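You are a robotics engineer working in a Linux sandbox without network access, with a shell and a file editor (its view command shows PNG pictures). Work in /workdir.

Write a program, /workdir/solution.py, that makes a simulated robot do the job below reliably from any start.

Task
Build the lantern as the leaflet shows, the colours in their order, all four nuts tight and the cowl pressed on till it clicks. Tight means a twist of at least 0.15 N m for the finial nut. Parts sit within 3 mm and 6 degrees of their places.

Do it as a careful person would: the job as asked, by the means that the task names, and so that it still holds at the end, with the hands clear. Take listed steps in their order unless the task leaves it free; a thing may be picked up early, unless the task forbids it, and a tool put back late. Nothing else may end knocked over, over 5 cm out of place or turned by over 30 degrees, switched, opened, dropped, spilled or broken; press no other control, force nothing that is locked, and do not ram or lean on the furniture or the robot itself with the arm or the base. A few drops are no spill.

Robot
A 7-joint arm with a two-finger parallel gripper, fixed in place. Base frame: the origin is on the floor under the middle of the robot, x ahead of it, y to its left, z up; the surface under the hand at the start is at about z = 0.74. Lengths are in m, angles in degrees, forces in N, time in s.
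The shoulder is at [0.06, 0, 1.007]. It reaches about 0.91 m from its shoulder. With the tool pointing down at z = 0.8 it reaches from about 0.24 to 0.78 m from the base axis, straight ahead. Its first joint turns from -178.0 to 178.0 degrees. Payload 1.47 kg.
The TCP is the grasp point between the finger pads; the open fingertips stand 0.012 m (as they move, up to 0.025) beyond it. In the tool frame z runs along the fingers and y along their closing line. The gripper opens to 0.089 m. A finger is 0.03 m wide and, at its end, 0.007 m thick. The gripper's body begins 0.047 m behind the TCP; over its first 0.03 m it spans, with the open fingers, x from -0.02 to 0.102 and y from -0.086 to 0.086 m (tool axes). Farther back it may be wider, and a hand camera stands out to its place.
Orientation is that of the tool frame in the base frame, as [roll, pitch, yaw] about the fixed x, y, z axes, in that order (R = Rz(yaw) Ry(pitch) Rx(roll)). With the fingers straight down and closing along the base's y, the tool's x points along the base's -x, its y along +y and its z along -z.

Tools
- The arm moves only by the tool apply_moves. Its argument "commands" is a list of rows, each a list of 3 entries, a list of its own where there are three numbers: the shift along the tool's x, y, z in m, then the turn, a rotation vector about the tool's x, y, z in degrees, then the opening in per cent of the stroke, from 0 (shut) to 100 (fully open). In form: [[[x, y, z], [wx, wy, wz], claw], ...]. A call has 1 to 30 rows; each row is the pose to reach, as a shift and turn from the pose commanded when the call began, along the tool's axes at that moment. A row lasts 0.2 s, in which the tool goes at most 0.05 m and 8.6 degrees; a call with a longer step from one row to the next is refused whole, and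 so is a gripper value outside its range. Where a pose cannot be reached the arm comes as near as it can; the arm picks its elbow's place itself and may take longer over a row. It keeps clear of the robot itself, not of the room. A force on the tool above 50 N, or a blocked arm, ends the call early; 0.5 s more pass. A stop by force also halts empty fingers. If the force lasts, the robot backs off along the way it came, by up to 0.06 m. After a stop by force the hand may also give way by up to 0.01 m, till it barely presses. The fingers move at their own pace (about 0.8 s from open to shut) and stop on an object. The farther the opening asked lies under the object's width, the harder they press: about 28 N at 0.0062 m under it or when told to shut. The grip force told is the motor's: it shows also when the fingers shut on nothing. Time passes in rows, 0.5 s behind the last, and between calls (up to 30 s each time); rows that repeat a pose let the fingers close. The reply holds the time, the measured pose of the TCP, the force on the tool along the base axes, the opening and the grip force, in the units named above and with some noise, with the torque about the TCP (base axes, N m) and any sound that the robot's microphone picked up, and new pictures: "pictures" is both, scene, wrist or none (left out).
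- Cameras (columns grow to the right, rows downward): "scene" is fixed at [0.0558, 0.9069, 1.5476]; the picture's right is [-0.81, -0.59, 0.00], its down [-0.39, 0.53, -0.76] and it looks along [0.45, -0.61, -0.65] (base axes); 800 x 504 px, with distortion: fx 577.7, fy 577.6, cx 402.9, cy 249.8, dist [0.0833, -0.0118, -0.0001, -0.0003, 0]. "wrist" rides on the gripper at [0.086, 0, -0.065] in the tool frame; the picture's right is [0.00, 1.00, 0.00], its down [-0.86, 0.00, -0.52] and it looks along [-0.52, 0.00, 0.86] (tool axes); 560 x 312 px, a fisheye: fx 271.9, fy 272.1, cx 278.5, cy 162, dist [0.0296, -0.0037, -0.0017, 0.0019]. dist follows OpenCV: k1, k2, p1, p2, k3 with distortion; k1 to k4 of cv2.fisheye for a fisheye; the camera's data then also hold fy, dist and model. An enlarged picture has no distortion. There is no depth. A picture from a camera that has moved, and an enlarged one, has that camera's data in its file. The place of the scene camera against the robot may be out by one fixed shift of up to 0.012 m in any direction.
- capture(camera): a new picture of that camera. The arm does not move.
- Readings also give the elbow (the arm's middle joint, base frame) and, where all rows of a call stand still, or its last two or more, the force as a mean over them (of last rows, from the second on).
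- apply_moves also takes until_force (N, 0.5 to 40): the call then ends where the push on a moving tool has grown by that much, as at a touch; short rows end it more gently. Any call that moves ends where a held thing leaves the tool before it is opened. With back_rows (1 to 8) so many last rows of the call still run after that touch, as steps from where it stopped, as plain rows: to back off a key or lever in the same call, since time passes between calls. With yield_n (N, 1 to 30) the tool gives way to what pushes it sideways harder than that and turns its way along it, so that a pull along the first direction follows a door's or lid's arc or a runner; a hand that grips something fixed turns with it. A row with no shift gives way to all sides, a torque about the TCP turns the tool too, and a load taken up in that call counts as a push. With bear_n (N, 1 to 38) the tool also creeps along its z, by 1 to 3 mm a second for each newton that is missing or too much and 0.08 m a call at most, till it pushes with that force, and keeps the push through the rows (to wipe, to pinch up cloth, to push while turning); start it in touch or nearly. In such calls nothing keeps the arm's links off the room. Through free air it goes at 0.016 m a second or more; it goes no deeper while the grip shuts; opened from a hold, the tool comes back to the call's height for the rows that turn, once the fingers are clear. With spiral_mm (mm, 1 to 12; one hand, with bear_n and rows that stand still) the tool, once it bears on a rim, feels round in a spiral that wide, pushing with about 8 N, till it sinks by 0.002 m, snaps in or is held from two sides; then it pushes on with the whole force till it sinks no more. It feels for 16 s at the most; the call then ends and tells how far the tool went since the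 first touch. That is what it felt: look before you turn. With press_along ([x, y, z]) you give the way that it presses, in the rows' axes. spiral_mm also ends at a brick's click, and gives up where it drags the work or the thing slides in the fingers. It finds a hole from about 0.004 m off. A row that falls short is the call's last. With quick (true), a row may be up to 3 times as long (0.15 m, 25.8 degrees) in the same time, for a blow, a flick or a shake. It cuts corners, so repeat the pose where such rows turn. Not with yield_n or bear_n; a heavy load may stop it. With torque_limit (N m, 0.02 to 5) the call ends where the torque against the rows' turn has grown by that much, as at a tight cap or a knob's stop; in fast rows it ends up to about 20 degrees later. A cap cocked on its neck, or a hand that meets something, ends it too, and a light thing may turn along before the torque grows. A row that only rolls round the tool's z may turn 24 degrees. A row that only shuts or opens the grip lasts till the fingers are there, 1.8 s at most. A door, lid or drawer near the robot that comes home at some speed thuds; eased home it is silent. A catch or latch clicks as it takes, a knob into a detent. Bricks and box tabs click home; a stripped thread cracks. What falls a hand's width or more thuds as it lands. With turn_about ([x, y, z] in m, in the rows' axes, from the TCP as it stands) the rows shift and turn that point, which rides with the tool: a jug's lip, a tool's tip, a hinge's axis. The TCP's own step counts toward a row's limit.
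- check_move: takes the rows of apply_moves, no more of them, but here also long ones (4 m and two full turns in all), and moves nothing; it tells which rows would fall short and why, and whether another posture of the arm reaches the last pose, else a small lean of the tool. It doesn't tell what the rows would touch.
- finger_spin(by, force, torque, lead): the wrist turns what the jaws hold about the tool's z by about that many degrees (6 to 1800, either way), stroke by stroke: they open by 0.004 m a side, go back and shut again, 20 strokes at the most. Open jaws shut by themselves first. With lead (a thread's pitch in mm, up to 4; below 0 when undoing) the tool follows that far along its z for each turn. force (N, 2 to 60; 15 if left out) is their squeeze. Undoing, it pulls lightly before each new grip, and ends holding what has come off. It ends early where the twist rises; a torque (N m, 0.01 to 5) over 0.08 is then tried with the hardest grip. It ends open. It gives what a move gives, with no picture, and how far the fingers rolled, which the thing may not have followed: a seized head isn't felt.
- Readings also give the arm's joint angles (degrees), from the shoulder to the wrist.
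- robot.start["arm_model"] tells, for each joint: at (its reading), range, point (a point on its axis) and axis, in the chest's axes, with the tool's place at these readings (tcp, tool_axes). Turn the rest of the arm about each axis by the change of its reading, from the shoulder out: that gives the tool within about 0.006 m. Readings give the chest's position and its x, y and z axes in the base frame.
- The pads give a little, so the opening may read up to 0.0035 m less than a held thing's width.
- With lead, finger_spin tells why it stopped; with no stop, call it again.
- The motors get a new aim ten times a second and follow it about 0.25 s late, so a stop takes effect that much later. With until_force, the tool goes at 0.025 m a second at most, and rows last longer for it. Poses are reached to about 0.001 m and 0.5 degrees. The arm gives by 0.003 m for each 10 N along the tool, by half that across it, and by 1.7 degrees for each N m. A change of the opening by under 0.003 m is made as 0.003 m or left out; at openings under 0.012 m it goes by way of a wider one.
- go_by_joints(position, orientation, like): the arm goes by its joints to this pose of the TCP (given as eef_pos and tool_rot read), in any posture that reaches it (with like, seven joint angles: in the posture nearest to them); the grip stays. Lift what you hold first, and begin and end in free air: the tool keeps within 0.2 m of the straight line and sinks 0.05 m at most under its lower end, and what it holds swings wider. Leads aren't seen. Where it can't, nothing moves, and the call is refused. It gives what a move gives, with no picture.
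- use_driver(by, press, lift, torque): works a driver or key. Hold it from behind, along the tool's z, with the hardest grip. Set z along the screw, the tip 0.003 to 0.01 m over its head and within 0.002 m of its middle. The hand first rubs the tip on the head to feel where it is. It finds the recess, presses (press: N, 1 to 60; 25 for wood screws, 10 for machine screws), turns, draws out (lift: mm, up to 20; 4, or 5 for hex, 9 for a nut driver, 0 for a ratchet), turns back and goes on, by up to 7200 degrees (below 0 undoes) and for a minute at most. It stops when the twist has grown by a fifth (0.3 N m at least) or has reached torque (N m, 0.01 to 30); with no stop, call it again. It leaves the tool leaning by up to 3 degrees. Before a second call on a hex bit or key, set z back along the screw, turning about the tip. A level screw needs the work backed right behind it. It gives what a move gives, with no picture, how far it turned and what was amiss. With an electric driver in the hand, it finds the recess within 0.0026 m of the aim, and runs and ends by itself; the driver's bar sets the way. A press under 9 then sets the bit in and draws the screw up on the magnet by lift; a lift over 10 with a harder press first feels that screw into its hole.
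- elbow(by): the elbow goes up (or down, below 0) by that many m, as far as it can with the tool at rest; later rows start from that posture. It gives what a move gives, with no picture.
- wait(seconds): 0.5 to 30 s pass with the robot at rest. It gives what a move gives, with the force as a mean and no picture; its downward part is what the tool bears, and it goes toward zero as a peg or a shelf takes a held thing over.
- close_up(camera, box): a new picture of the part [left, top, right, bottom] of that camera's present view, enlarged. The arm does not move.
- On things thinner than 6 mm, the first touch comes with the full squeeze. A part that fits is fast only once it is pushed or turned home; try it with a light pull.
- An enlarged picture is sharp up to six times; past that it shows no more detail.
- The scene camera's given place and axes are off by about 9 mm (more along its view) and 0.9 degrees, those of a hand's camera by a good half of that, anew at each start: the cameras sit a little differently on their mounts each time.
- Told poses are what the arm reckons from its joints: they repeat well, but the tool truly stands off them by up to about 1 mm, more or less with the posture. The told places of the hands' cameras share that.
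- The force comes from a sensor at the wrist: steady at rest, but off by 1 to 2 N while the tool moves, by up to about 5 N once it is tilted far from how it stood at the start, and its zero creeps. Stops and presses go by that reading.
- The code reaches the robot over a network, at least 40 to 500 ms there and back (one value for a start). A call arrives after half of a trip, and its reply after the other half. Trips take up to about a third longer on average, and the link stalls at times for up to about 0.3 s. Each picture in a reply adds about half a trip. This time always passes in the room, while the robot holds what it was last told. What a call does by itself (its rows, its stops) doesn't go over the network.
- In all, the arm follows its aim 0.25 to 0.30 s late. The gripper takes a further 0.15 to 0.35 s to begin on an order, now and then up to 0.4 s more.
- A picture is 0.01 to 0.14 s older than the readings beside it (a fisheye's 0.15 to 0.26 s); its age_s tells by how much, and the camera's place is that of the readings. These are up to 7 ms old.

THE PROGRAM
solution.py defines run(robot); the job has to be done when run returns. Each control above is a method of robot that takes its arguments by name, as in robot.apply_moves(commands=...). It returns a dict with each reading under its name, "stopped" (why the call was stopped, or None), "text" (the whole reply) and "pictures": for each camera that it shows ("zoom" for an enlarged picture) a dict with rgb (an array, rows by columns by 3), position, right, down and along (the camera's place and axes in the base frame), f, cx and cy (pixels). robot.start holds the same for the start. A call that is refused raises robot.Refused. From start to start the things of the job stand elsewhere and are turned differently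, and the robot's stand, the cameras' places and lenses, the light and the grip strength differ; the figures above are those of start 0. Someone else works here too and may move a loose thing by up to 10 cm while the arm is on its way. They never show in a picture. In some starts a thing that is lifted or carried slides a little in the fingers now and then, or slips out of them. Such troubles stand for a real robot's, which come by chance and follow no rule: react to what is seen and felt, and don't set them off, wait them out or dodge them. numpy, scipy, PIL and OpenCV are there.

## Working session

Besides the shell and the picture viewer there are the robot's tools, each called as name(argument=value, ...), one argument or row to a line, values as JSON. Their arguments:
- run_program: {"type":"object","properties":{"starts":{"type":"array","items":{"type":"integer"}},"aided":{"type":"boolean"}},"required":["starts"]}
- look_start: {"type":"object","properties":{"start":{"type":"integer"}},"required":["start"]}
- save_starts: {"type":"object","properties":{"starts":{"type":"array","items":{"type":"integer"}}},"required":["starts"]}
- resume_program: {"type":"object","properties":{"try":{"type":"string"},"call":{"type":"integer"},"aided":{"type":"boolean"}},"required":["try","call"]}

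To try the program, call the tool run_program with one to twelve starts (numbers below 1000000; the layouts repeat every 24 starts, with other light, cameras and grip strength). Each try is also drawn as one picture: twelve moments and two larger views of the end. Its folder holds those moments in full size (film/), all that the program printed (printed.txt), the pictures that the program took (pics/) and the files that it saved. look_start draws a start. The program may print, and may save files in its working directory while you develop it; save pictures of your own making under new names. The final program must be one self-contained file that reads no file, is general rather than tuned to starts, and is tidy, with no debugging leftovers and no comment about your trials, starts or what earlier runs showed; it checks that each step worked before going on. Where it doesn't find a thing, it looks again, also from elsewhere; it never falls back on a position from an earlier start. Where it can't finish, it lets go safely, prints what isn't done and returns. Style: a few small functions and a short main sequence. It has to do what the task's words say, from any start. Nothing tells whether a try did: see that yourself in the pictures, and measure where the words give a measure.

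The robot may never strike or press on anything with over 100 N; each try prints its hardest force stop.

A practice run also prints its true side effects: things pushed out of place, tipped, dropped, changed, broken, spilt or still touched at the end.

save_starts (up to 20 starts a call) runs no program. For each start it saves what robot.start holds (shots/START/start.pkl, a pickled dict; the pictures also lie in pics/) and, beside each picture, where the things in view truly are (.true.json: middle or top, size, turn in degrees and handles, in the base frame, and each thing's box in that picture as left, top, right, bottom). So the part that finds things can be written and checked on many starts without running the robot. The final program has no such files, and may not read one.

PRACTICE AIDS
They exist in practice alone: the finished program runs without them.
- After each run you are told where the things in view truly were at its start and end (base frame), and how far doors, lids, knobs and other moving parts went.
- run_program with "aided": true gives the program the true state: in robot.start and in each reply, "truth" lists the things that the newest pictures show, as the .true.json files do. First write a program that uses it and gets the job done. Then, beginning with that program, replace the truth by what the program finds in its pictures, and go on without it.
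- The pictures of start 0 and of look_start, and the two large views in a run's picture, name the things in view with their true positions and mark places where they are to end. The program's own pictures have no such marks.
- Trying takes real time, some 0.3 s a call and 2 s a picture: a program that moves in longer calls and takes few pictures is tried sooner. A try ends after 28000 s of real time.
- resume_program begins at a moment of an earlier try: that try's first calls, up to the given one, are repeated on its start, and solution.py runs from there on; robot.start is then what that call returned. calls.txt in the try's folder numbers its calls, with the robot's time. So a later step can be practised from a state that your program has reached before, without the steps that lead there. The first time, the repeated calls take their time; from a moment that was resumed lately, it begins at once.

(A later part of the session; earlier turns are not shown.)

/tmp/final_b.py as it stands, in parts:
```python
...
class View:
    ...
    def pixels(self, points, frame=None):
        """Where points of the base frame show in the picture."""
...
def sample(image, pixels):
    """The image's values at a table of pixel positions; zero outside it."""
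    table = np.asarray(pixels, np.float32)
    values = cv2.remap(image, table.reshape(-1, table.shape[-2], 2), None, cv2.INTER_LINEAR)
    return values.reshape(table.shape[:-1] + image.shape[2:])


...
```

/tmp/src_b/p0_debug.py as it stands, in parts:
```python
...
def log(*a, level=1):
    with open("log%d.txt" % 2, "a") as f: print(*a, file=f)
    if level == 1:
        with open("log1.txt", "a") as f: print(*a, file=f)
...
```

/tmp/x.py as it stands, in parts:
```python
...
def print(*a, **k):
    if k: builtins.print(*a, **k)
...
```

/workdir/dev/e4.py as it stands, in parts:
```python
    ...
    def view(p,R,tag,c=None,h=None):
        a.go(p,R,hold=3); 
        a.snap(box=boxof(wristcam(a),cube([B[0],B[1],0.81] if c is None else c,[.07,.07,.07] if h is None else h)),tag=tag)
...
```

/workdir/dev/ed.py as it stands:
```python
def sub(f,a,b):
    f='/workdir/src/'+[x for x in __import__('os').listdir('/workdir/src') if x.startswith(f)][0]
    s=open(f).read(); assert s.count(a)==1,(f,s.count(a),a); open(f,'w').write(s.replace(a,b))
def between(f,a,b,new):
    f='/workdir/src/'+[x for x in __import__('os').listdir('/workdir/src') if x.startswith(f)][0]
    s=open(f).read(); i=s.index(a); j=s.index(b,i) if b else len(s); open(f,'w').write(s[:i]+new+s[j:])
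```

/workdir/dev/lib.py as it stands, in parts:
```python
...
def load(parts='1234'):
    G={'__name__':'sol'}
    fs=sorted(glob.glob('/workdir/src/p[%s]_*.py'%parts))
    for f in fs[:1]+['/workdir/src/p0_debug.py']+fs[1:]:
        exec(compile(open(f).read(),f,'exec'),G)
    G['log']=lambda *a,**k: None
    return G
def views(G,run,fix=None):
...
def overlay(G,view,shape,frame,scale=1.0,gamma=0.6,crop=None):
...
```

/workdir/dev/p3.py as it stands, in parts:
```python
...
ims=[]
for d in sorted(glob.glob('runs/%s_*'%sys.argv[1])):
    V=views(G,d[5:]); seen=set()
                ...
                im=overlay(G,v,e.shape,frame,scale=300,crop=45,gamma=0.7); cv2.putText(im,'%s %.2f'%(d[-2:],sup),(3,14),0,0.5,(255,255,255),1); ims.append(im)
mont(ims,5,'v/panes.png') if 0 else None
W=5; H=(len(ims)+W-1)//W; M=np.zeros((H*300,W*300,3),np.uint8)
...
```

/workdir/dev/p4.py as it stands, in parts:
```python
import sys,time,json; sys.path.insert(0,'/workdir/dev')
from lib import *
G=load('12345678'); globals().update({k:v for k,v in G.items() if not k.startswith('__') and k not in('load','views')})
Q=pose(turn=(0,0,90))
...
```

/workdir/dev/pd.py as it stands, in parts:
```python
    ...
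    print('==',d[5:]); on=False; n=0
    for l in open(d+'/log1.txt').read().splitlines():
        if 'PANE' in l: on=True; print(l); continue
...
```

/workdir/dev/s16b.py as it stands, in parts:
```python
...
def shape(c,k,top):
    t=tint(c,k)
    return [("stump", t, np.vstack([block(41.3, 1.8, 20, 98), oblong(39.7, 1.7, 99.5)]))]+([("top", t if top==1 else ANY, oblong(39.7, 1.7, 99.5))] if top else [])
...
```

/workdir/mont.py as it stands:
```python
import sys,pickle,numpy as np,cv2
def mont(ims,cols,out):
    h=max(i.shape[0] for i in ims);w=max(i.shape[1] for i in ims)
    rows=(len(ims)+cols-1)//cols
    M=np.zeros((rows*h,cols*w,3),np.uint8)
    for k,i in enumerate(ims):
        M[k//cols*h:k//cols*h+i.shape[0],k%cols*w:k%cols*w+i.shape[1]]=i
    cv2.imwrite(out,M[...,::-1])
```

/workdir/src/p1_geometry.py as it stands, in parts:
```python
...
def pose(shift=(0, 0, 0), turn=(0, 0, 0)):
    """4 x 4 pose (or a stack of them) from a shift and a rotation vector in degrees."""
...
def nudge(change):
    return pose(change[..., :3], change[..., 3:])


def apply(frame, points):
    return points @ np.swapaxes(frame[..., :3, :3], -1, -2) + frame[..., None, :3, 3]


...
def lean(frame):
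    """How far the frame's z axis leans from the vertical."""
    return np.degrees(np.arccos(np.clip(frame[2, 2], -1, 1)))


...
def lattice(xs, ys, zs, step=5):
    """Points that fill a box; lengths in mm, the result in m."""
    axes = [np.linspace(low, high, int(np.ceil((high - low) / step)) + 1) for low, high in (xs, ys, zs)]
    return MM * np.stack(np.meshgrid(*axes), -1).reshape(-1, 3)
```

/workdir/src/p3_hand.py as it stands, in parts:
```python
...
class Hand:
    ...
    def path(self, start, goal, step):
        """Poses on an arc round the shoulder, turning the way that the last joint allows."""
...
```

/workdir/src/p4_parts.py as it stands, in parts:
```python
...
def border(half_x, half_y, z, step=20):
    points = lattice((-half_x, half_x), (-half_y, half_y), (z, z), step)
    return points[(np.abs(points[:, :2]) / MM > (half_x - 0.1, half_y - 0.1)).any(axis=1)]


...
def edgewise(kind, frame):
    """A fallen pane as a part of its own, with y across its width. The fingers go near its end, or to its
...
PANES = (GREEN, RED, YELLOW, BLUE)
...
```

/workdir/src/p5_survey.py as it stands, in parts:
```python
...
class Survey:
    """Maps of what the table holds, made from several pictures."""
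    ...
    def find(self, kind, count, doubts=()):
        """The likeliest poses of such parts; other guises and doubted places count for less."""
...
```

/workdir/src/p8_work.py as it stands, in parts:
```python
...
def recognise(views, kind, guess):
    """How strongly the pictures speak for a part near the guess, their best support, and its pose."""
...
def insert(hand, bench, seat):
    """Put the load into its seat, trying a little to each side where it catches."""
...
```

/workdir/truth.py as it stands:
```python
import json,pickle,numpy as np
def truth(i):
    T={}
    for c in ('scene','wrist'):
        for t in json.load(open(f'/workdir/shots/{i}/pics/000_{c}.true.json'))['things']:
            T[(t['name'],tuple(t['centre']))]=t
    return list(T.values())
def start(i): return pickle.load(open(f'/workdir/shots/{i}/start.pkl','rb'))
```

```bash
cd /workdir && python - <<'P'
import sys; sys.path.insert(0,'/workdir/dev')
from ed import sub
sub('p5','''    def occupy(self, points):''','''    def slant(self, kind, frame):
        """The pose near the given one in which a fallen pane best fits the pictures, found by random trials."""
        chance, middle = np.random.default_rng(0), pose((0, 0, 0.05))
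        best = np.array([frame @ middle])
        for reach in (1, 0.7, 0.5, 0.35, 0.25, 0.15, 0.1, 0.05):
            changes = chance.normal(size=(3000, 6)) * reach * (0.02, 0.02, 0.02, 40, 40, 40)
            trials, scores = chance.choice(best, len(changes)) @ nudge(changes), 1
            for material, points in kind.guises[0][2]:
                spots = [view.pixels(apply(trials @ inv(middle), points)) for view in self.views]
                shown = sum(sample(masks[material], at) for masks, at in zip(self.masks, spots))
                seen = sum(sample(view.free, at) for view, at in zip(self.views, spots))
                scores *= shown.sum(axis=1) / np.maximum(seen.sum(axis=1), 2 * len(points))
            best = trials[np.argsort(-scores)[:50]]
        log("  slant %.2f" % scores.max(), level=2)  #dbg
        return best[0] @ inv(middle)

    def occupy(self, points):''')
sub('p4','''    face = [(colour, lattice((-33, 33), (0, 0), (8, 92), 28)),
            ("not " + colour, np.vstack([lattice((-50, 50), (0, 0), (10, 90), 100),
                                         lattice((-32, 32), (0, 0), (-9, 109), 120)]))]''','''    face = [(material, apply(pose((0, 0, 0.05), (90, 0, 0)), border(41 + margin, 50 + margin, 0, 30)))
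            for material, margin in ((colour, -5), ("not " + colour, 7))]''')
P
cat > dev/p5.py <<'P'
import sys,time,json,re; sys.path.insert(0,'/workdir/dev')
from lib import *
G=load('12345678'); globals().update({k:v for k,v in G.items() if not k.startswith('__') and k not in('load','views')})
Q=pose(turn=(0,0,90)); ims=[]
for d in sorted(glob.glob('runs/%s_*'%sys.argv[1])):
    V=views(G,d[5:]); seen=set(); L=open(d+'/log1.txt').read()
    for i,v in enumerate(V):
        for what,name,frame,sup in v.rec['fits']:
            if what=='inspect' and 'pane' in name and lean(frame)>45 and name not in seen:
                seen.add(name); kind=[k for k in PANES if k.name==name][0]
                vs=V[i-8:i]; assert all(w.picture.get('model')=='fisheye' for w in vs)
                tr=re.findall(r"TRUTH \[\('%s', (\[.*?\]), (\d+)"%name,L[:L.index('inspect #%d '%i)])
                t=time.time(); s=Survey(vs,np.array([0.45,0.3,0.74])); msg=[]; G['log']=lambda *a,**k: msg.append(a)
                f0=s.find(kind,1)
                if not f0 or not tr: print(d[-2:],name,'none'); continue
                f1=s.slant(kind,f0[0]); e=edgewise(kind,f1); t=time.time()-t
                w,sup2,f2=recognise(V[i:i+2],e,f1@Q)
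                c=lambda f: ((apply(f,np.array([[0,0,.05]]))[0]-eval(tr[-1][0]))*1000).round()
                print(d[-2:],name[:3],msg[0][2],c(f0[0]),'l%.0f'%lean(f0[0]),msg[1][0],c(f1),'->',c(f2),'%.2f'%sup2,'lean %.0f/%s side %.0f'%(lean(f2),tr[-1][1],np.degrees(np.arcsin(f2[2,1]))),'%.0fs'%t)
                im=overlay(G,v,e.shape,f2,scale=240,crop=45,gamma=0.7); cv2.putText(im,'%s %.2f'%(d[-2:],sup2),(3,14),0,0.5,(255,255,255),1); ims.append(im)
W=5; H=(len(ims)+W-1)//W; M=np.zeros((H*240,W*240,3),np.uint8)
for k,im in enumerate(ims): im=im[:240,:240]; M[k//W*240:k//W*240+im.shape[0],k%W*240:k%W*240+im.shape[1]]=im
cv2.imwrite('v/panes.png',M[...,::-1])
P
python dev/p5.py 060
```

```text
90 red 0.35 [-2.  1.  0.] l90   slant 0.82 [ 0. -1.  2.] -> [-1. -0. -2.] 0.92 lean 90/90 side -0 2s
90 yel 0.23 [-5.  4.  6.] l90   slant 0.71 [-2.  1.  1.] -> [-1.  0. -0.] 0.57 lean 58/58 side -0 2s
90 blu 0.30 [ 0.  1. -6.] l90   slant 0.80 [-2.  3. -1.] -> [-0.  0.  0.] 0.73 lean 88/92 side -27 2s
91 red 0.45 [-1. -2.  0.] l90   slant 0.95 [-0.  1. -1.] -> [ 1. -1. -1.] 0.87 lean 90/90 side 0 2s
91 yel 0.21 [-29.   5. -37.] l90   slant 0.70 [1. 0. 2.] -> [-0.  0.  0.] 0.76 lean 90/90 side 67 2s
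91 blu 0.28 [-1.  0.  4.] l90   slant 0.65 [-0.  3.  3.] -> [ 0. -0.  0.] 0.78 lean 95/95 side -7 2s
92 red 0.37 [1. 0. 0.] l90   slant 0.81 [ 3.  1. -2.] -> [ 0. -1. -0.] 0.84 lean 90/90 side -1 1s
92 yel 0.27 [-3.  1. 14.] l90   slant 0.76 [-1.  3.  4.] -> [ 0. -1. -1.] 0.83 lean 92/92 side -23 2s
92 blu 0.30 [-1.  0.  3.] l90   slant 0.74 [ 2. -0. -3.] -> [-0.  0.  0.] 0.71 lean 95/94 side 12 2s
93 red 0.31 [ 4.  0. -2.] l90   slant 0.74 [ 1. -1.  4.] -> [-1. -1. -1.] 0.77 lean 90/90 side 23 1s
93 yellow pane none
93 blu 0.29 [-7.  4. -6.] l90   slant 1.00 [ 0. -0.  0.] -> [ 0.  0. -1.] 0.93 lean 67/113 side -0 1s
94 gre 0.24 [  7.  16. -34.] l90   slant 0.79 [-2.  0.  2.] -> [ 0.  0. -2.] 0.88 lean 90/90 side -56 2s
94 yel 0.20 [  2.  33. -34.] l90   slant 0.77 [ 0. -0.  0.] -> [ 1. -0.  0.] 0.48 lean 168/12 side 0 2s
94 blu 0.40 [ 2.  1. -4.] l90   slant 0.97 [-2. -2.  5.] -> [ 1. -1.  0.] 0.77 lean 86/94 side -2 2s
```

```bash
cd /workdir && ls && ls src dev && wc -l src/* && cat mk.sh final.sh dev/mky.sh
```

```text
__pycache__
dev
final.sh
mk.sh
mont.py
pics
runs
shots
show.py
solution.py
src
start0
truth.py
v
dev:
c1.py
c2.py
c3.py
c4.py
c5.py
catch.py
core0.py
drops.py
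e1.py
e10.py
e11.py
e12.py
e13.py
e14.py
e15.py
e16.py
e17.py
e18.py
e19.py
e2.py
e20.py
e21.py
e22.py
e23.py
e24.py
e25.py
e3.py
e4.py
e5.py
e6.py
e7.py
e8.py
e9.py
ed.py
embed.py
fk.py
g1.py
lay24.txt
leaf21.npy
lib.py
m1.py
m2.py
m3.py
m4.py
m5.py
mkx.sh
mky.sh
p1.py
p2.py
p3.py
p4.py
p5.py
pd.py
runs24.txt
s1.py
s10.py
s11.py
s12.py
s13.py
s14.py
s15.py
s16.py
s16b.py
s17.py
s18.py
s19.py
s2.py
s20.py
s3.py
s4.py
s5.py
s6.py
s7.py
s8.py
s9.py
sh.py
sh2.py
slips.py
sum.py
t1.py
t2.py
t3.py
t4.py
vis0.py
x1.npy
x2.npy

src:
p0_debug.py
p1_geometry.py
p2_camera.py
p3_hand.py
p4_parts.py
p5_survey.py
p6_plan.py
p7_bench.py
p8_work.py
p9_main.py
   38 src/p0_debug.py
  122 src/p1_geometry.py
  175 src/p2_camera.py
  154 src/p3_hand.py
  166 src/p4_parts.py
  158 src/p5_survey.py
  162 src/p6_plan.py
   90 src/p7_bench.py
  288 src/p8_work.py
  100 src/p9_main.py
 1453 total
#!/bin/sh
cd /workdir; cat src/p1_* src/p0_* $(ls src/p[2-9]_*) $1 > solution.py; python -m py_compile solution.py
#!/bin/sh
cd /workdir; cat $(ls src/p[1-9]_*) | grep -v '#dbg$' > solution.py; python -m py_compile solution.py
#!/bin/sh
cd /workdir; python - $1 <<'P'
import sys
s=open('/workdir/src/p9_main.py').read()
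open('/tmp/x.py','w').write(s[:s.index('def run(robot)')]+open(sys.argv[1]).read())
P
dev/mkx.sh /tmp/x.py
```

```bash
cd /workdir && cat src/p1* src/p2* src/p3* src/p4*
```

```text
"""Build the lantern of the leaflet: socket, candle, posts, panes, roof, nuts and cowl."""
from contextlib import suppress
from dataclasses import dataclass, replace
from itertools import product

import cv2
import numpy as np
from numpy.linalg import inv, norm
from scipy.spatial.transform import Rotation

MM = 0.001
TABLE = 0.74
HIGH = TABLE + 0.36
SHOULDER = np.array([0.06, 0.0, 1.007])
STROKE = 0.0888


class Setback(Exception):
    """A step did not work out; it may be tried again."""


class OutOfReach(Setback):
    """The arm did not get to a pose."""


class DeadEnd(Exception):
    """The job cannot go on."""


# ---------------------------------------------------------------- geometry

def pose(shift=(0, 0, 0), turn=(0, 0, 0)):
    """4 x 4 pose (or a stack of them) from a shift and a rotation vector in degrees."""
    shift = np.asarray(shift, float)
    result = np.zeros(shift.shape[:-1] + (4, 4))
    result[..., :3, :3] = Rotation.from_rotvec(np.array(turn, float), degrees=True).as_matrix()
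    result[..., :3, 3] = shift
    result[..., 3, 3] = 1
    return result


def six(frame):
    """The shift and the rotation vector of a pose."""
    return np.r_[frame[:3, 3], Rotation.from_matrix(frame[:3, :3]).as_rotvec(degrees=True)]


def nudge(change):
    return pose(change[..., :3], change[..., 3:])


def apply(frame, points):
    return points @ np.swapaxes(frame[..., :3, :3], -1, -2) + frame[..., None, :3, 3]


def raised(frame, height):
    return pose((0, 0, height)) @ frame


def at_height(frame, height):
    return raised(frame, height - frame[2, 3])


def wrap(angle, period=360):
    return (angle + period / 2) % period - period / 2


def heading(frame):
    """The turn about the vertical, read from the frame's y axis."""
    return np.degrees(np.arctan2(-frame[0, 1], frame[1, 1]))


def lean(frame):
    """How far the frame's z axis leans from the vertical."""
    return np.degrees(np.arccos(np.clip(frame[2, 2], -1, 1)))


def askew(frame):
    return lean(frame) > 3


def fallen(frame):
    return lean(frame) > 45


def tool_pose(point, yaw, tilt=0.0):
    """Fingers down and camera toward yaw; a tilt swings the fingers toward the camera's side."""
    return pose(point, (0, 0, yaw)) @ pose(turn=(180, 0, 0)) @ pose(turn=(0, tilt, 0))


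def to_polar(tool):
    """A tool pose as bearing and distance from the shoulder, height, roll and tilt."""
    x, y, _ = tool[:3, 3] - SHOULDER
    bearing, yaw = np.degrees(np.arctan2(y, x)), heading(tool) + 180
    tilt = np.degrees(np.arctan2(tool[2, 0], -tool[2, 2]))
    return np.array([bearing, np.hypot(x, y), tool[2, 3], wrap(yaw - bearing), tilt])


def from_polar(bearing, distance, height, roll, tilt):
    angle = np.radians(bearing)
    point = (SHOULDER[0] + distance * np.cos(angle), distance * np.sin(angle), height)
    return tool_pose(point, bearing + roll, tilt)


def ring(radius, z, centre=(0, 0), count=32):
    """A level circle of points; lengths in mm, the result in m."""
    angle = np.arange(count) * 2 * np.pi / count
    return MM * np.c_[centre[0] + radius * np.cos(angle), centre[1] + radius * np.sin(angle),
                      np.full(count, z)]


def oblong(half_x, half_y, z, centre=(0, 0)):
    """The corners of a level rectangle; lengths in mm, the result in m."""
    return MM * np.array([(centre[0] + a * half_x, centre[1] + b * half_y, z)
                          for a, b in ((1, 1), (-1, 1), (-1, -1), (1, -1))])


def lattice(xs, ys, zs, step=5):
    """Points that fill a box; lengths in mm, the result in m."""
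    axes = [np.linspace(low, high, int(np.ceil((high - low) / step)) + 1) for low, high in (xs, ys, zs)]
    return MM * np.stack(np.meshgrid(*axes), -1).reshape(-1, 3)


# ---------------------------------------------------------------- pictures

def camera_pose(picture):
    frame = np.eye(4)
    frame[:3] = np.array([picture[key] for key in ("right", "down", "along", "position")]).T
    frame[:3, :3] = Rotation.from_matrix(frame[:3, :3]).as_matrix()
    return frame


def shrunk(picture, focal):
    """The picture at no more than this focal length."""
    size = len(picture["rgb"])
    scale = round(size * min(1, focal / picture["f"])) / size
    rgb = cv2.resize(picture["rgb"], None, fx=scale, fy=scale, interpolation=cv2.INTER_AREA)
    centre = {key: (picture[key] + 0.5) * scale - 0.5 for key in ("cx", "cy")}
    return {**picture, **centre, "rgb": rgb, "f": picture["f"] * scale}


class View:
    """A picture with the pose of its camera and the patches that the fingers cover."""

    def __init__(self, picture, frame):
        self.picture, self.frame = picture, frame
        self.rgb = picture["rgb"]
        self.free = np.ones(self.rgb.shape[:2], np.float32)
        self.smoothed = {}

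    def pixels(self, points, frame=None):
        """Where points of the base frame show in the picture."""
        local = apply(inv(self.frame if frame is None else frame), points)
        lens, off_axis = self.picture, norm(local[..., :2], axis=-1, keepdims=True) + 1e-12
        if lens.get("model") == "fisheye":
            angle = np.arctan2(off_axis, local[..., 2:])
            radius = angle * np.polyval([*lens["dist"][::-1], 1], np.minimum(angle, 1.4) ** 2)
        else:
            radius = off_axis / np.maximum(local[..., 2:], MM)
        focal = (lens["f"], lens.get("fy", lens["f"]))
        return local[..., :2] / off_axis * radius * focal + (lens["cx"], lens["cy"])

    def cover(self, corners):
        outline = cv2.convexHull(np.clip(self.pixels(corners), -9999, 9999).astype(np.int32))
        cv2.fillConvexPoly(self.free, outline, 0.0)

    def tones(self, blur):
        if blur not in self.smoothed:
            self.smoothed[blur] = cv2.GaussianBlur(np.sqrt(self.rgb / np.float32(255)), (0, 0), blur)
        return self.smoothed[blur]

    def sees(self, pixels):
        return sample(self.free, pixels) > 0.99


def sample(image, pixels):
    """The image's values at a table of pixel positions; zero outside it."""
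    table = np.asarray(pixels, np.float32)
    values = cv2.remap(image, table.reshape(-1, table.shape[-2], 2), None, cv2.INTER_LINEAR)
    return values.reshape(table.shape[:-1] + image.shape[2:])


def edge_points(view, shape, frame, gap=6):
    """Points on the edges that a shape shows, in its own frame, with the outward normals in the
    picture and the change of colour to expect from outside to inside.

    A shape is a list of (style, change, corners): a "solid" shows the outline of its corners,
    a "stump" that outline without its foot; "top" and "under" are loops on a face that looks that way.
    """
    found, camera = [], (inv(frame) @ view.frame)[:3, 3]
    for style, change, corners in shape:
        facing = {"top": 1, "under": -1}.get(style)
        if facing and facing * (camera[2] - corners[0, 2]) < 0.2 * norm(camera - corners[0]):
            continue
        spots = np.float32(view.pixels(apply(frame, corners)))
        order = np.arange(len(corners)) if facing else cv2.convexHull(spots, returnPoints=False)[:, 0]
        outward = np.sign(cv2.contourArea(spots[order], True)) * np.array([1, -1])
        for i, j in zip(order, np.roll(order, -1)):
            run = spots[j] - spots[i]
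            at_foot = max(corners[i, 2], corners[j, 2]) == corners[:, 2].min()
            if norm(run) > 0.1 and not (style == "stump" and at_foot):
                count = int(np.clip(norm(run) / gap, 1, 100))
                found += [(corners[i] + (corners[j] - corners[i]) * (k + 0.5) / count,
                           run[::-1] * outward / norm(run), change) for k in range(count)]
    return [np.array(column) for column in zip(*found)]


def contrast(step, changes):
    """How much of a step in colour goes the expected way; all of it where no way is expected."""
    return np.where(changes.any(axis=-1), np.maximum((step * changes).sum(axis=-1), 0), norm(step, axis=-1))


def nearest_edges(view, spots, normals, changes, reach):
    """How far along each normal the best edge lies, in pixels, and whether there is one."""
    offsets = np.arange(-reach - 1.5, reach + 1.6, 0.5)
    lines = spots[:, None] + normals[:, None] * offsets[:, None]
    tangents = (normals[:, ::-1] * (1, -1))[:, None]
    profile = sum(sample(view.tones(1.0), lines + tangents * side) for side in (-2, 0, 2)) / 3
    slope, offsets = contrast(profile[:, :-2] - profile[:, 2:], changes[:, None]), offsets[1:-1]
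    best = np.argmax((slope * np.exp(-0.5 * (offsets / reach) ** 2))[:, 1:-1], axis=1) + 1
    before, peak, after = (slope[np.arange(len(best)), best + k] for k in (-1, 0, 1))
    fraction = 0.5 * (before - after) / np.minimum(before - 2 * peak + after, -1e-9)
    found = (peak >= np.maximum(before, after)) & (peak > 0.01) & view.sees(lines).all(axis=1)
    return offsets[best] + 0.5 * np.clip(fraction, -1, 1), found


def solve(misses, values, spread, scale):
    """Robust Gauss-Newton steps on misses(values), with a pull of the values toward zero."""
    for _ in range(4):
        miss = misses(values)
        slopes = np.array([misses(values + step) - miss for step in np.diag(spread) * 0.001]).T / 0.001
        weighted = slopes.T * (0.25 / (1 + (miss / scale) ** 2))
        change = np.linalg.solve(weighted @ slopes + np.eye(len(values)), weighted @ miss + values / spread)
        values = values - change * spread
    return values


def fit_edges(views, shape, frames, values, spread, reaches):
    """Tune values till the shape lies on the pictures' edges; frames(values, view) gives the poses
    of the shape and of the camera. Returns the values and the share of the edges that were met."""
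    for reach in reaches:
        matches, visible = [], 0
        for view in views:
            frame, camera = frames(values, view)
            points, normals, changes = edge_points(view, shape, view.frame @ inv(camera) @ frame)
            spots = view.pixels(apply(frame, points), camera)
            offsets, found = nearest_edges(view, spots, normals, changes, reach)
            edges = spots + normals * offsets[:, None]
            matches.append((view, points[found], edges[found], normals[found]))
            visible += view.sees(spots).sum()

        def misses(trial):
            parts = []
            for view, points, edges, normals in matches:
                frame, camera = frames(trial, view)
                parts.append(((view.pixels(apply(frame, points), camera) - edges) * normals).sum(axis=1))
            return np.concatenate(parts)

        values = solve(misses, values, spread, max(0.7, reach / 4))
    return values, (np.abs(misses(values)) < 1.5).sum() / max(visible, 30)


def best_shift(view, shape, guess, pivot, spans):
    """The change of pose about the pivot, within the spans, that lays the shape on the most edges."""
    points, normals, changes = edge_points(view, shape, guess, gap=12)
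    points = apply(inv(pivot) @ guess, points)
    step = np.clip(max(spans[:3]) / 10, 0.4 * MM, 1.5 * MM)
    steps = [step] * 3 + [np.degrees(step / norm(np.cross(axis, points), axis=1).max()) for axis in np.eye(3)]
    counts = [min(int(span / size), 20) for span, size in zip(spans, steps)]
    axes = [np.linspace(-span, span, 2 * count + 1) * (count > 0) for span, count in zip(spans, counts)]
    shifts = np.stack(np.meshgrid(*axes), -1).reshape(-1, 6)
    width = max(1.5, 0.6 * step * view.picture["f"] / norm(guess[:3, 3] - view.frame[:3, 3]))
    tones, scores = view.tones(round(width * 0.6, 1)), []
    for batch in np.array_split(shifts, len(shifts) // 2000 + 1):
        spots = view.pixels(apply(pivot @ nudge(batch), points))
        outer, inner = spots + normals * width, spots - normals * width
        strength = contrast(sample(tones, inner) - sample(tones, outer), changes)
        scores.append((strength / (strength + 0.08) * view.sees(outer) * view.sees(inner)).mean(axis=1))
    return shifts[np.argmax(np.concatenate(scores))]


def locate(views, shape, guess, spans, spread, pivot=None):
    """The pose of a shape near a guess, and the share of its edges that the pictures bear out.

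    spans and spread tell how far to search and how far the guess may be out, as shifts in mm and
    turns in degrees along the axes of the pivot.
    """
    pivot = guess if pivot is None else pivot
    units = np.array([MM] * 3 + [1] * 3)

    def frames(change, view):
        return pivot @ nudge(change) @ inv(pivot) @ guess, view.frame

    change = best_shift(views[-1], shape, guess, pivot, units * spans) if any(spans) else np.zeros(6)
    change, support = fit_edges(views, shape, frames, change, units * spread + 1e-7, (9, 5, 3, 2))
    return frames(change, views[0])[0], support


# ---------------------------------------------------------------- the hand

def finger_reach(opening):
    """How far the fingertips stand beyond the TCP; the fingers swing on 55 mm links."""
    return np.sqrt(0.055 ** 2 - (opening / 2 - 0.0095) ** 2) - 0.030


def finger_boxes(opening):
    """The fingers and their links, as x, y and z ranges in the tool frame, in mm."""
    gap, tip = opening / 2 / MM, finger_reach(opening) / MM
    right = [((-15, 15), (gap, gap + 7.5), (tip - 28, tip)),
             ((-15, 15), (gap, gap + 19), (tip - 48, tip - 26)),
             ((-18, 18), (gap, gap + 33), (tip - 60, tip - 42)),
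             ((-18, 18), (gap, 0.8 * gap + 55), (-95, tip - 52))]
    return right + [(x, (-y[1], -y[0]), z) for x, y, z in right]


BODY_BOXES = [((-22, 22), (-50, 50), (-80, -47)), ((-36, 36), (-52, 52), (-125, -77)),
              ((-45, 45), (-45, 45), (-260, -125)), ((-62, -30), (-21, 21), (-130, -84)),
              ((70, 108), (-16, 16), (-95, -52)), ((35, 80), (-7, 7), (-125, -75))]


class Hand:
    """Moves the tool to poses of the base frame, and takes pictures with its camera."""

    def __init__(self, robot):
        self.robot, self.heard = robot, ""
        self.note(robot.start)
        self.aim = self.pose.copy()
        self.opening, self.load = STROKE, None
        self.lens = robot.start["pictures"]["wrist"]
        self.mount = inv(self.pose) @ camera_pose(self.lens)
        self.camera_fix = np.eye(4)

    def note(self, reply):
        self.reply, self.width = reply, reply["width"]
        self.heard += str(reply.get("heard", ""))
        self.pose = pose(reply["eef_pos"], Rotation.from_euler("xyz", reply["tool_rot"], True).as_rotvec(True))
        return reply

    def call(self, control, **arguments):
        """Use a control that moves the tool by itself."""
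        self.note(getattr(self.robot, control)(**arguments))
        self.aim = self.pose.copy()
        return self.reply

    def rows(self, path):
        changes = [six(inv(self.aim) @ frame) for frame in path]
        return [[list(change[:3]), list(change[3:]), 100 * min(self.opening / STROKE, 1)] for change in changes]

    def path(self, start, goal, step):
        """Poses on an arc round the shoulder, turning the way that the last joint allows."""
        first, last = to_polar(start), to_polar(goal)
< truncated lines 351-360 >
...h, **options):
        """Run through the poses; tells whether the tool got to the end."""
        while path:
            count = 22 if len(path) > 30 or norm(six(inv(self.aim) @ path[-1])[3:]) > 120 else 30
            stretch, path = [self.aim] + path[:count], path[count:]
            self.note(self.robot.apply_moves(commands=self.rows(stretch[1:]), **options))
            log("    move", np.round(self.pose[:3, 3] / MM, 1), self.reply["wrist_force"], self.width, (self.reply["stopped"] or "")[:90], self.reply.get("heard", ""), level=2)  #dbg
            self.aim = stretch[-1]
            if "out of reach" in self.reply["text"]:
                log("  NOTE", self.reply["text"][self.reply["text"].index("out of reach"):][:200].replace("\n", "|"), self.reply["joint angles"])  #dbg
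                self.aim = self.pose.copy()
                raise OutOfReach("the arm does not get there")
            if self.reply["stopped"]:
                self.aim = self.stopping_place(stretch)
                return False
        return True

    def stopping_place(self, stretch):
        """The pose on the stretch that lies nearest to the tool."""
        places = [a @ nudge(six(inv(a) @ b) * share) for a, b in zip(stretch, stretch[1:])
                  for share in np.linspace(0, 1, 21)]
        misses = [norm(six(inv(self.pose) @ place) * [1, 1, 1, MM, MM, MM]) for place in places]
        return places[np.argmin(misses)] if min(misses) < 3 * MM else self.pose.copy()

    def glide(self, *goals, step=0.035):
        """Go through free air by way of the goals, and come to rest."""
        path, start = [], self.aim
        for goal in goals:
            path += self.path(start, goal, step)
            start = goal
        if not self.follow(path + [start] * 2):
            raise Setback("the arm was stopped: " + self.reply["stopped"])
        miss = six(inv(self.aim) @ self.pose)
        log("    miss", (miss * ([1000] * 3 + [1] * 3)).round(2), level=2)  #dbg
        if norm(miss[:3]) > 0.007 or norm(miss[3:]) > 3:
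            self.aim = self.pose.copy()
            raise Setback("the arm fell short")
        self.aim = self.aim @ nudge(0.3 * miss)

    def head_for(self, *goals):
        """Glide as far toward the goals as the arm gets."""
        with suppress(Setback):
            self.glide(*goals, step=0.045)

    def change_posture(self, goal):
        """Rise, and go by the joints to a high goal: in a plain posture if that reaches it, else in any."""
        self.head_for(*climb(self.aim, HIGH))
        bearing, _, _, roll, _ = to_polar(goal)
        log("  NOTE posture", self.reply["joint angles"], self.reply["t"], to_polar(goal).round(2))  #dbg
        angles = Rotation.from_matrix(goal[:3, :3]).as_euler("xyz", degrees=True)
        for wish in ({"like": [bearing, -5, 0, 105, 0, 80, -roll]}, {}):
            with suppress(self.robot.Refused):
                self.call("go_by_joints", position=list(goal[:3, 3]), orientation=list(angles), **wish)
                break
        log("  NOTE now", self.reply["joint angles"])  #dbg

    def straighten(self):
        """Where the elbow has strayed or the wrist has flipped, go back to the plain posture."""
        _, _, elbow, _, wrist, _, _ = self.reply["joint angles"]
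        if max(abs(elbow), abs(wrist)) > 30:
            self.change_posture(from_polar(np.clip(to_polar(self.aim)[0], -90, 90), 0.45, HIGH, 0, 0))

    def feel(self, goal, force, step=0.004):
        """Go to the goal unless something resists with this force; tells whether the way was free."""
        return self.follow(self.path(self.aim, goal, step), until_force=force)

    def set_opening(self, opening, pause=0):
        """Open or shut the fingers, after a pause of so many rows."""
        rows = self.rows([self.aim] * pause)
        self.opening = float(opening)
        self.note(self.robot.apply_moves(commands=rows + self.rows([self.aim])))

    def look(self, points=None):
        """A picture of the hand's camera, enlarged to the given points if there are any."""
        if points is None:
            picture = self.robot.capture(camera="wrist")["pictures"]["wrist"]
        else:
            spots = View(self.lens, self.pose @ self.mount @ self.camera_fix).pixels(points)
            size = np.array(self.lens["rgb"].shape[1::-1])
            low = np.clip(spots.min(axis=0), 0, size - 40)
            high = np.clip(spots.max(axis=0), low + 40, size)
            picture = self.robot.close_up(camera="wrist", box=[int(v) for v in (*low, *high)])["pictures"]["zoom"]
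            picture = shrunk(picture, 600)
        view = View(picture, camera_pose(picture) @ self.camera_fix)
        view.tool = camera_pose(picture) @ inv(self.mount)
        margin = (-7, 7) if points is None else (-0.5, 0.5)
        for box in finger_boxes(self.width):
            view.cover(apply(view.tool, lattice(*np.add(box, margin), step=15)))
        keep(view, self)  #dbg
        return view


# ---------------------------------------------------------------- the parts

@dataclass(eq=False)
class Kind:
    """What is known of a sort of part, in mm. Its frame stands at the middle of its foot, z up."""
    name: str
    looks: list                 # (material, points): what a survey sees at these points
    bulk: np.ndarray            # points that the hand has to keep clear of
    shape: list = None          # its edges, for edge_points
    period: float = 0           # it looks alike after this turn; 0 for a round part
    width: float = 0            # what it measures between the fingers
    band: tuple = None          # the heights between which the fingers touch it
    rest: float = 0             # how high its foot stands above the table where it is laid out
    stand: np.ndarray = None    # its share of the rack that it stands in
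    lift: float = 10            # how far it has to go straight up to come free
    travel: float = 0           # how far above its seat it first meets the lantern
    proud: float = 0            # how far above its seat it stays till it is screwed or pressed home
    gap: float = 0              # how far apart the fingertips are when they press on its top
    guises: tuple = ()          # (pose over the table, period, looks) for other ways in which it may be found
    leans: tuple = (0,)         # the angles from upright at which it can come to rest
    by_edges: bool = False      # whether it is a fallen pane, to be taken by its side edges

    @property
    def slack(self):
        """How far it can slide in the fingers, in m."""
        return (self.band[1] - self.band[0]) * MM

    @property
    def height(self):
        return self.bulk[:, 2].max()

    @property
    def outline(self):
        return np.vstack([corners for _, _, corners in self.shape])

    def spot(self, frame, height):
        """The level pose under the middle of the part, at this height."""
        x, y, _ = apply(frame, np.array([[0, 0, self.height / 2]]))[0]
        return pose((x, y, height), (0, 0, heading(frame)))

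    def resting(self, angle):
        """Its pose on a table at the origin, with its top leaning toward x by the angle."""
        frame = pose(turn=(0, angle, 0)) @ pose((0, 0, -self.height / 2))
        return raised(frame, -apply(frame, self.outline)[:, 2].min())


@dataclass
class Load:
    """A part in the fingers."""
    kind: Kind
    held: np.ndarray            # its pose in the tool's frame
    origin: np.ndarray          # where it was taken from


def disc(radius, z):
    return np.vstack([ring(radius, z, count=12), ring(radius / 2, z, count=6)])


def border(half_x, half_y, z, step=20):
    points = lattice((-half_x, half_x), (-half_y, half_y), (z, z), step)
    return points[(np.abs(points[:, :2]) / MM > (half_x - 0.1, half_y - 0.1)).any(axis=1)]


def lathe(*profile, centre=(0, 0), count=32):
    """Points on a round body, from (radius, height) pairs."""
    return np.vstack([ring(radius, z, centre, count) for radius, z in profile])


def block(half_x, half_y, *heights):
    return np.vstack([oblong(half_x, half_y, z) for z in heights])


def pane(colour, tint):
    face = [(material, apply(pose((0, 0, 0.05), (90, 0, 0)), border(41 + margin, 50 + margin, 0, 30)))
            for material, margin in ((colour, -5), ("not " + colour, 7))]
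    return Kind(colour + " pane", period=180, width=4, band=(70, 100), rest=12, lift=45, travel=100,
                looks=[(colour, lattice((-36, 36), (0, 0), (44, 92), 24)),
                       ("not " + colour, np.vstack([lattice((-48, 48), (0, 0), (68, 92), 96),
                                                    lattice((-36, 36), (0, 0), (108, 108), 24)])),
                       ("wood", lattice((-44, 44), (-16, 16), (12, 12), 88))],
                guises=[(pose((0, 0.05, z), (90, 0, 0)), 180, face) for z in (0.002, 0.016, 0.034)],
                bulk=lattice((-41, 41), (-2, 2), (10, 100), 8), stand=lattice((-50, 50), (-25, 25), (20, 20), 8),
                shape=[("stump", np.array(tint), np.vstack([block(41.3, 1.8, 20, 98), oblong(39.7, 1.7, 99.5)])),
                       ("top", ANY, oblong(39.7, 1.7, 99.5))])


def edgewise(kind, frame):
    """A fallen pane as a part of its own, with y across its width. The fingers go near its end, or to its
    middle if it leans on the next pane, and let it only so far into its grooves."""
    low = 80 if fallen(frame) else 44
    corners = np.vstack([block(1.8, 39.7, 0, 100), block(2, 41.3, 2, 98)])
    return replace(kind, by_edges=True, width=82.6, band=(low, low + 20), travel=low - 22,
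                   bulk=lattice((-2, 2), (-41, 41), (0, 100), 8), shape=[("solid", kind.shape[0][1], corners)])


# Changes of colour across an edge, from outside to inside.
ANY, DARKER = np.zeros(3), np.full(3, -0.58)
WARMER, CREAMIER = np.array([0.6, 0.2, -0.8]), np.array([0.75, 0.3, -0.55])

CORNERS = [(48, 48), (48, -48), (-48, 48), (-48, -48)]
RECESSES = [("top", DARKER, ring(23.14, 18))] + [("top", DARKER, oblong(10.38, 10.38, 18, at)) for at in CORNERS]
ROD_TIPS = [("stump", WARMER, lathe((3, 120), (3, 132), (2, 134), centre=at, count=16)) for at in CORNERS]
LEANING = pose(turn=(0, 30, 0))
STANDING_POST = [("black", lattice((0, 0), (0, 0), (10, 100), 30)), ("not black", ring(24, 100, count=12))]
LYING_POST = [("black", lattice((-4, -4), (0, 0), (6, 99), 16)), ("black", lattice((0, 0), (-6, 6), (6, 99), 16)),
              ("not black", lattice((-4, -4), (-24, 24), (5, 100), 48)),
              ("not black", lattice((-4, -4), (0, 0), (-18, 123), 141))]

LEAFLET = Kind("leaflet", period=360, bulk=apply(LEANING, lattice((0, 0), (-210, 210), (0, 297), 10)),
               looks=[("paper", apply(LEANING, lattice((0, 0), (-200, 200), (8, 8), 20))),
                      ("table", lattice((-15, -15), (-200, 200), (0, 0), 40)),
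                      ("table", lattice((20, 40), (-235, 235), (0, 0), 470))])
BASE = Kind("base", period=90, shape=[("solid", DARKER, block(74.8, 74.8, 0, 10))],
            looks=[("black", border(66, 66, 16)), ("black", disc(40, 16)), ("not black", border(85, 85, 16))],
            bulk=np.vstack([lattice((-75, 75), (-75, 75), (18, 18), 8)]
                           + [ring(3, z, at, 6) for at in CORNERS for z in range(22, 135, 8)]))
SOCKET = Kind("socket", width=44.5, band=(6.5, 20), travel=4, gap=30, leans=(0, 90, 180),
              looks=[("brass", ring(17, 16, count=12)), ("table", ring(33, 4, count=12))],
              bulk=lathe((22.3, 0), (22.3, 10), (22.3, 20)),
              shape=[("solid", WARMER, lathe((21.3, 0), (22.3, 1), (22.3, 19.2))), ("top", ANY, ring(21.9, 19.7)),
                     ("top", DARKER, ring(19.3, 19.7)), ("under", ANY, ring(21.5, 0.2))])
CANDLE = Kind("candle", width=37, band=(21, 43), travel=17, gap=13, leans=(0, 90),
              looks=[("wax", disc(12, 40)), ("table", ring(36, 24, count=12))],
              bulk=lathe((18.5, 0), (18.5, 15), (18.5, 30), (18.5, 45), (1, 54)),
              shape=[("solid", CREAMIER, lathe((17.1, 0), (18.5, 1.4), (18.5, 42.3), (16, 45)))])
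POST = Kind("post", period=90, width=20, band=(72, 105), rest=25, lift=45, travel=120, gap=12, leans=(0, 70, 90),
            looks=STANDING_POST + [("wood", ring(22, 0, count=12))],
            guises=[(pose(), 0, STANDING_POST)]
            + [(pose((-0.0525, 0, z), (0, 90, 0)), 180, LYING_POST) for z in (0.01, 0.035)],
            bulk=lattice((-10, 10), (-10, 10), (0, 105), 10),
            stand=np.vstack([lattice((-30, 30), (-30, 30), (0, 0), 8), lathe((3, 12), (3, 24), (3, 35), count=4)]),
            shape=[("solid", DARKER, np.vstack([oblong(9, 9, 0), block(10, 10, 1, 105)])),
                   ("top", DARKER, oblong(3.4, 3.4, 105))])
GREEN, RED = pane("green", (-0.58, 0.79, -0.21)), pane("red", (0.8, -0.53, -0.27))
YELLOW, BLUE = pane("yellow", (0.46, 0.36, -0.82)), pane("blue", (-0.47, -0.35, 0.82))
PANES = (GREEN, RED, YELLOW, BLUE)
ROOF = Kind("roof", period=90, width=32, band=(31, 52), travel=16, leans=(0, 15),
            looks=[("copper", border(62, 62, 4)), ("table", border(80, 80, 4))],
            guises=[(pose((0, 0, 0.03), (0, 4, 0)), 90,
                     [("copper", border(62, 62, 4)), ("not copper", border(80, 80, 4))])],
            bulk=np.vstack([lattice((-70, 70), (-70, 70), (6, 6), 8), lathe((28, 16), (16, 28), (16, 40), (16, 52))]
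                           + [border(70, 70, z, 10) for z in range(-100, 0, 10)]),
            shape=[("solid", WARMER, block(70, 70, 0, 5)), ("top", DARKER, ring(12.85, 52))]
            + [("top", DARKER, ring(3.8, 5, at, 16)) for at in CORNERS])
NUT = Kind("nut", width=24.6, band=(1.5, 11), travel=10, proud=6.2, leans=(0, 90, 180),
           looks=[("brass", disc(6, 12)), ("table", ring(20, 4, count=12))],
           bulk=lathe((12.3, 0), (12.3, 11), (3, 19)),
           shape=[("solid", WARMER,
                   lathe((12.3, 0), (12.3, 10.9), (9.7, 14.9), (7.9, 16.6), (5.6, 17.8), (2.9, 18.6))),
                  ("under", DARKER, ring(3.2, 0))])
COWL = Kind("cowl", width=41.6, band=(2, 15), travel=10, proud=1.5, leans=(0, 90, 144, 180),
            looks=[("copper", ring(14, 16, count=12)), ("table", ring(31, 4, count=12))],
            bulk=lathe((21, 0), (21, 14), (4, 27)),
            shape=[("solid", WARMER, lathe((20.4, 0), (20.8, 14.1))), ("top", ANY, ring(20.8, 14.1)),
                   ("top", ANY, ring(3.2, 26.9, count=16)), ("under", ANY, ring(16.2, 0))])

# The leaflet's steps: each part with its seat on the base; x points away from the robot, y to the left.
STEPS = [(kind, pose(np.multiply(seat, MM), (0, 0, turn))) for kind, seat, turn in (
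    [(SOCKET, (0, 0, 14), 0), (CANDLE, (0, 0, 17.5), 0)]
    + [(POST, (*at, 14), 0) for at in CORNERS]
    + [(GREEN, (0, 48, 18), 0), (RED, (48, 0, 18), 90), (YELLOW, (0, -48, 18), 0), (BLUE, (-48, 0, 18), 90)]
    + [(ROOF, (0, 0, 119), 0)]
    + [(NUT, (*at, 125), 0) for at in CORNERS]
    + [(COWL, (0, 0, 161), 0)])]
```

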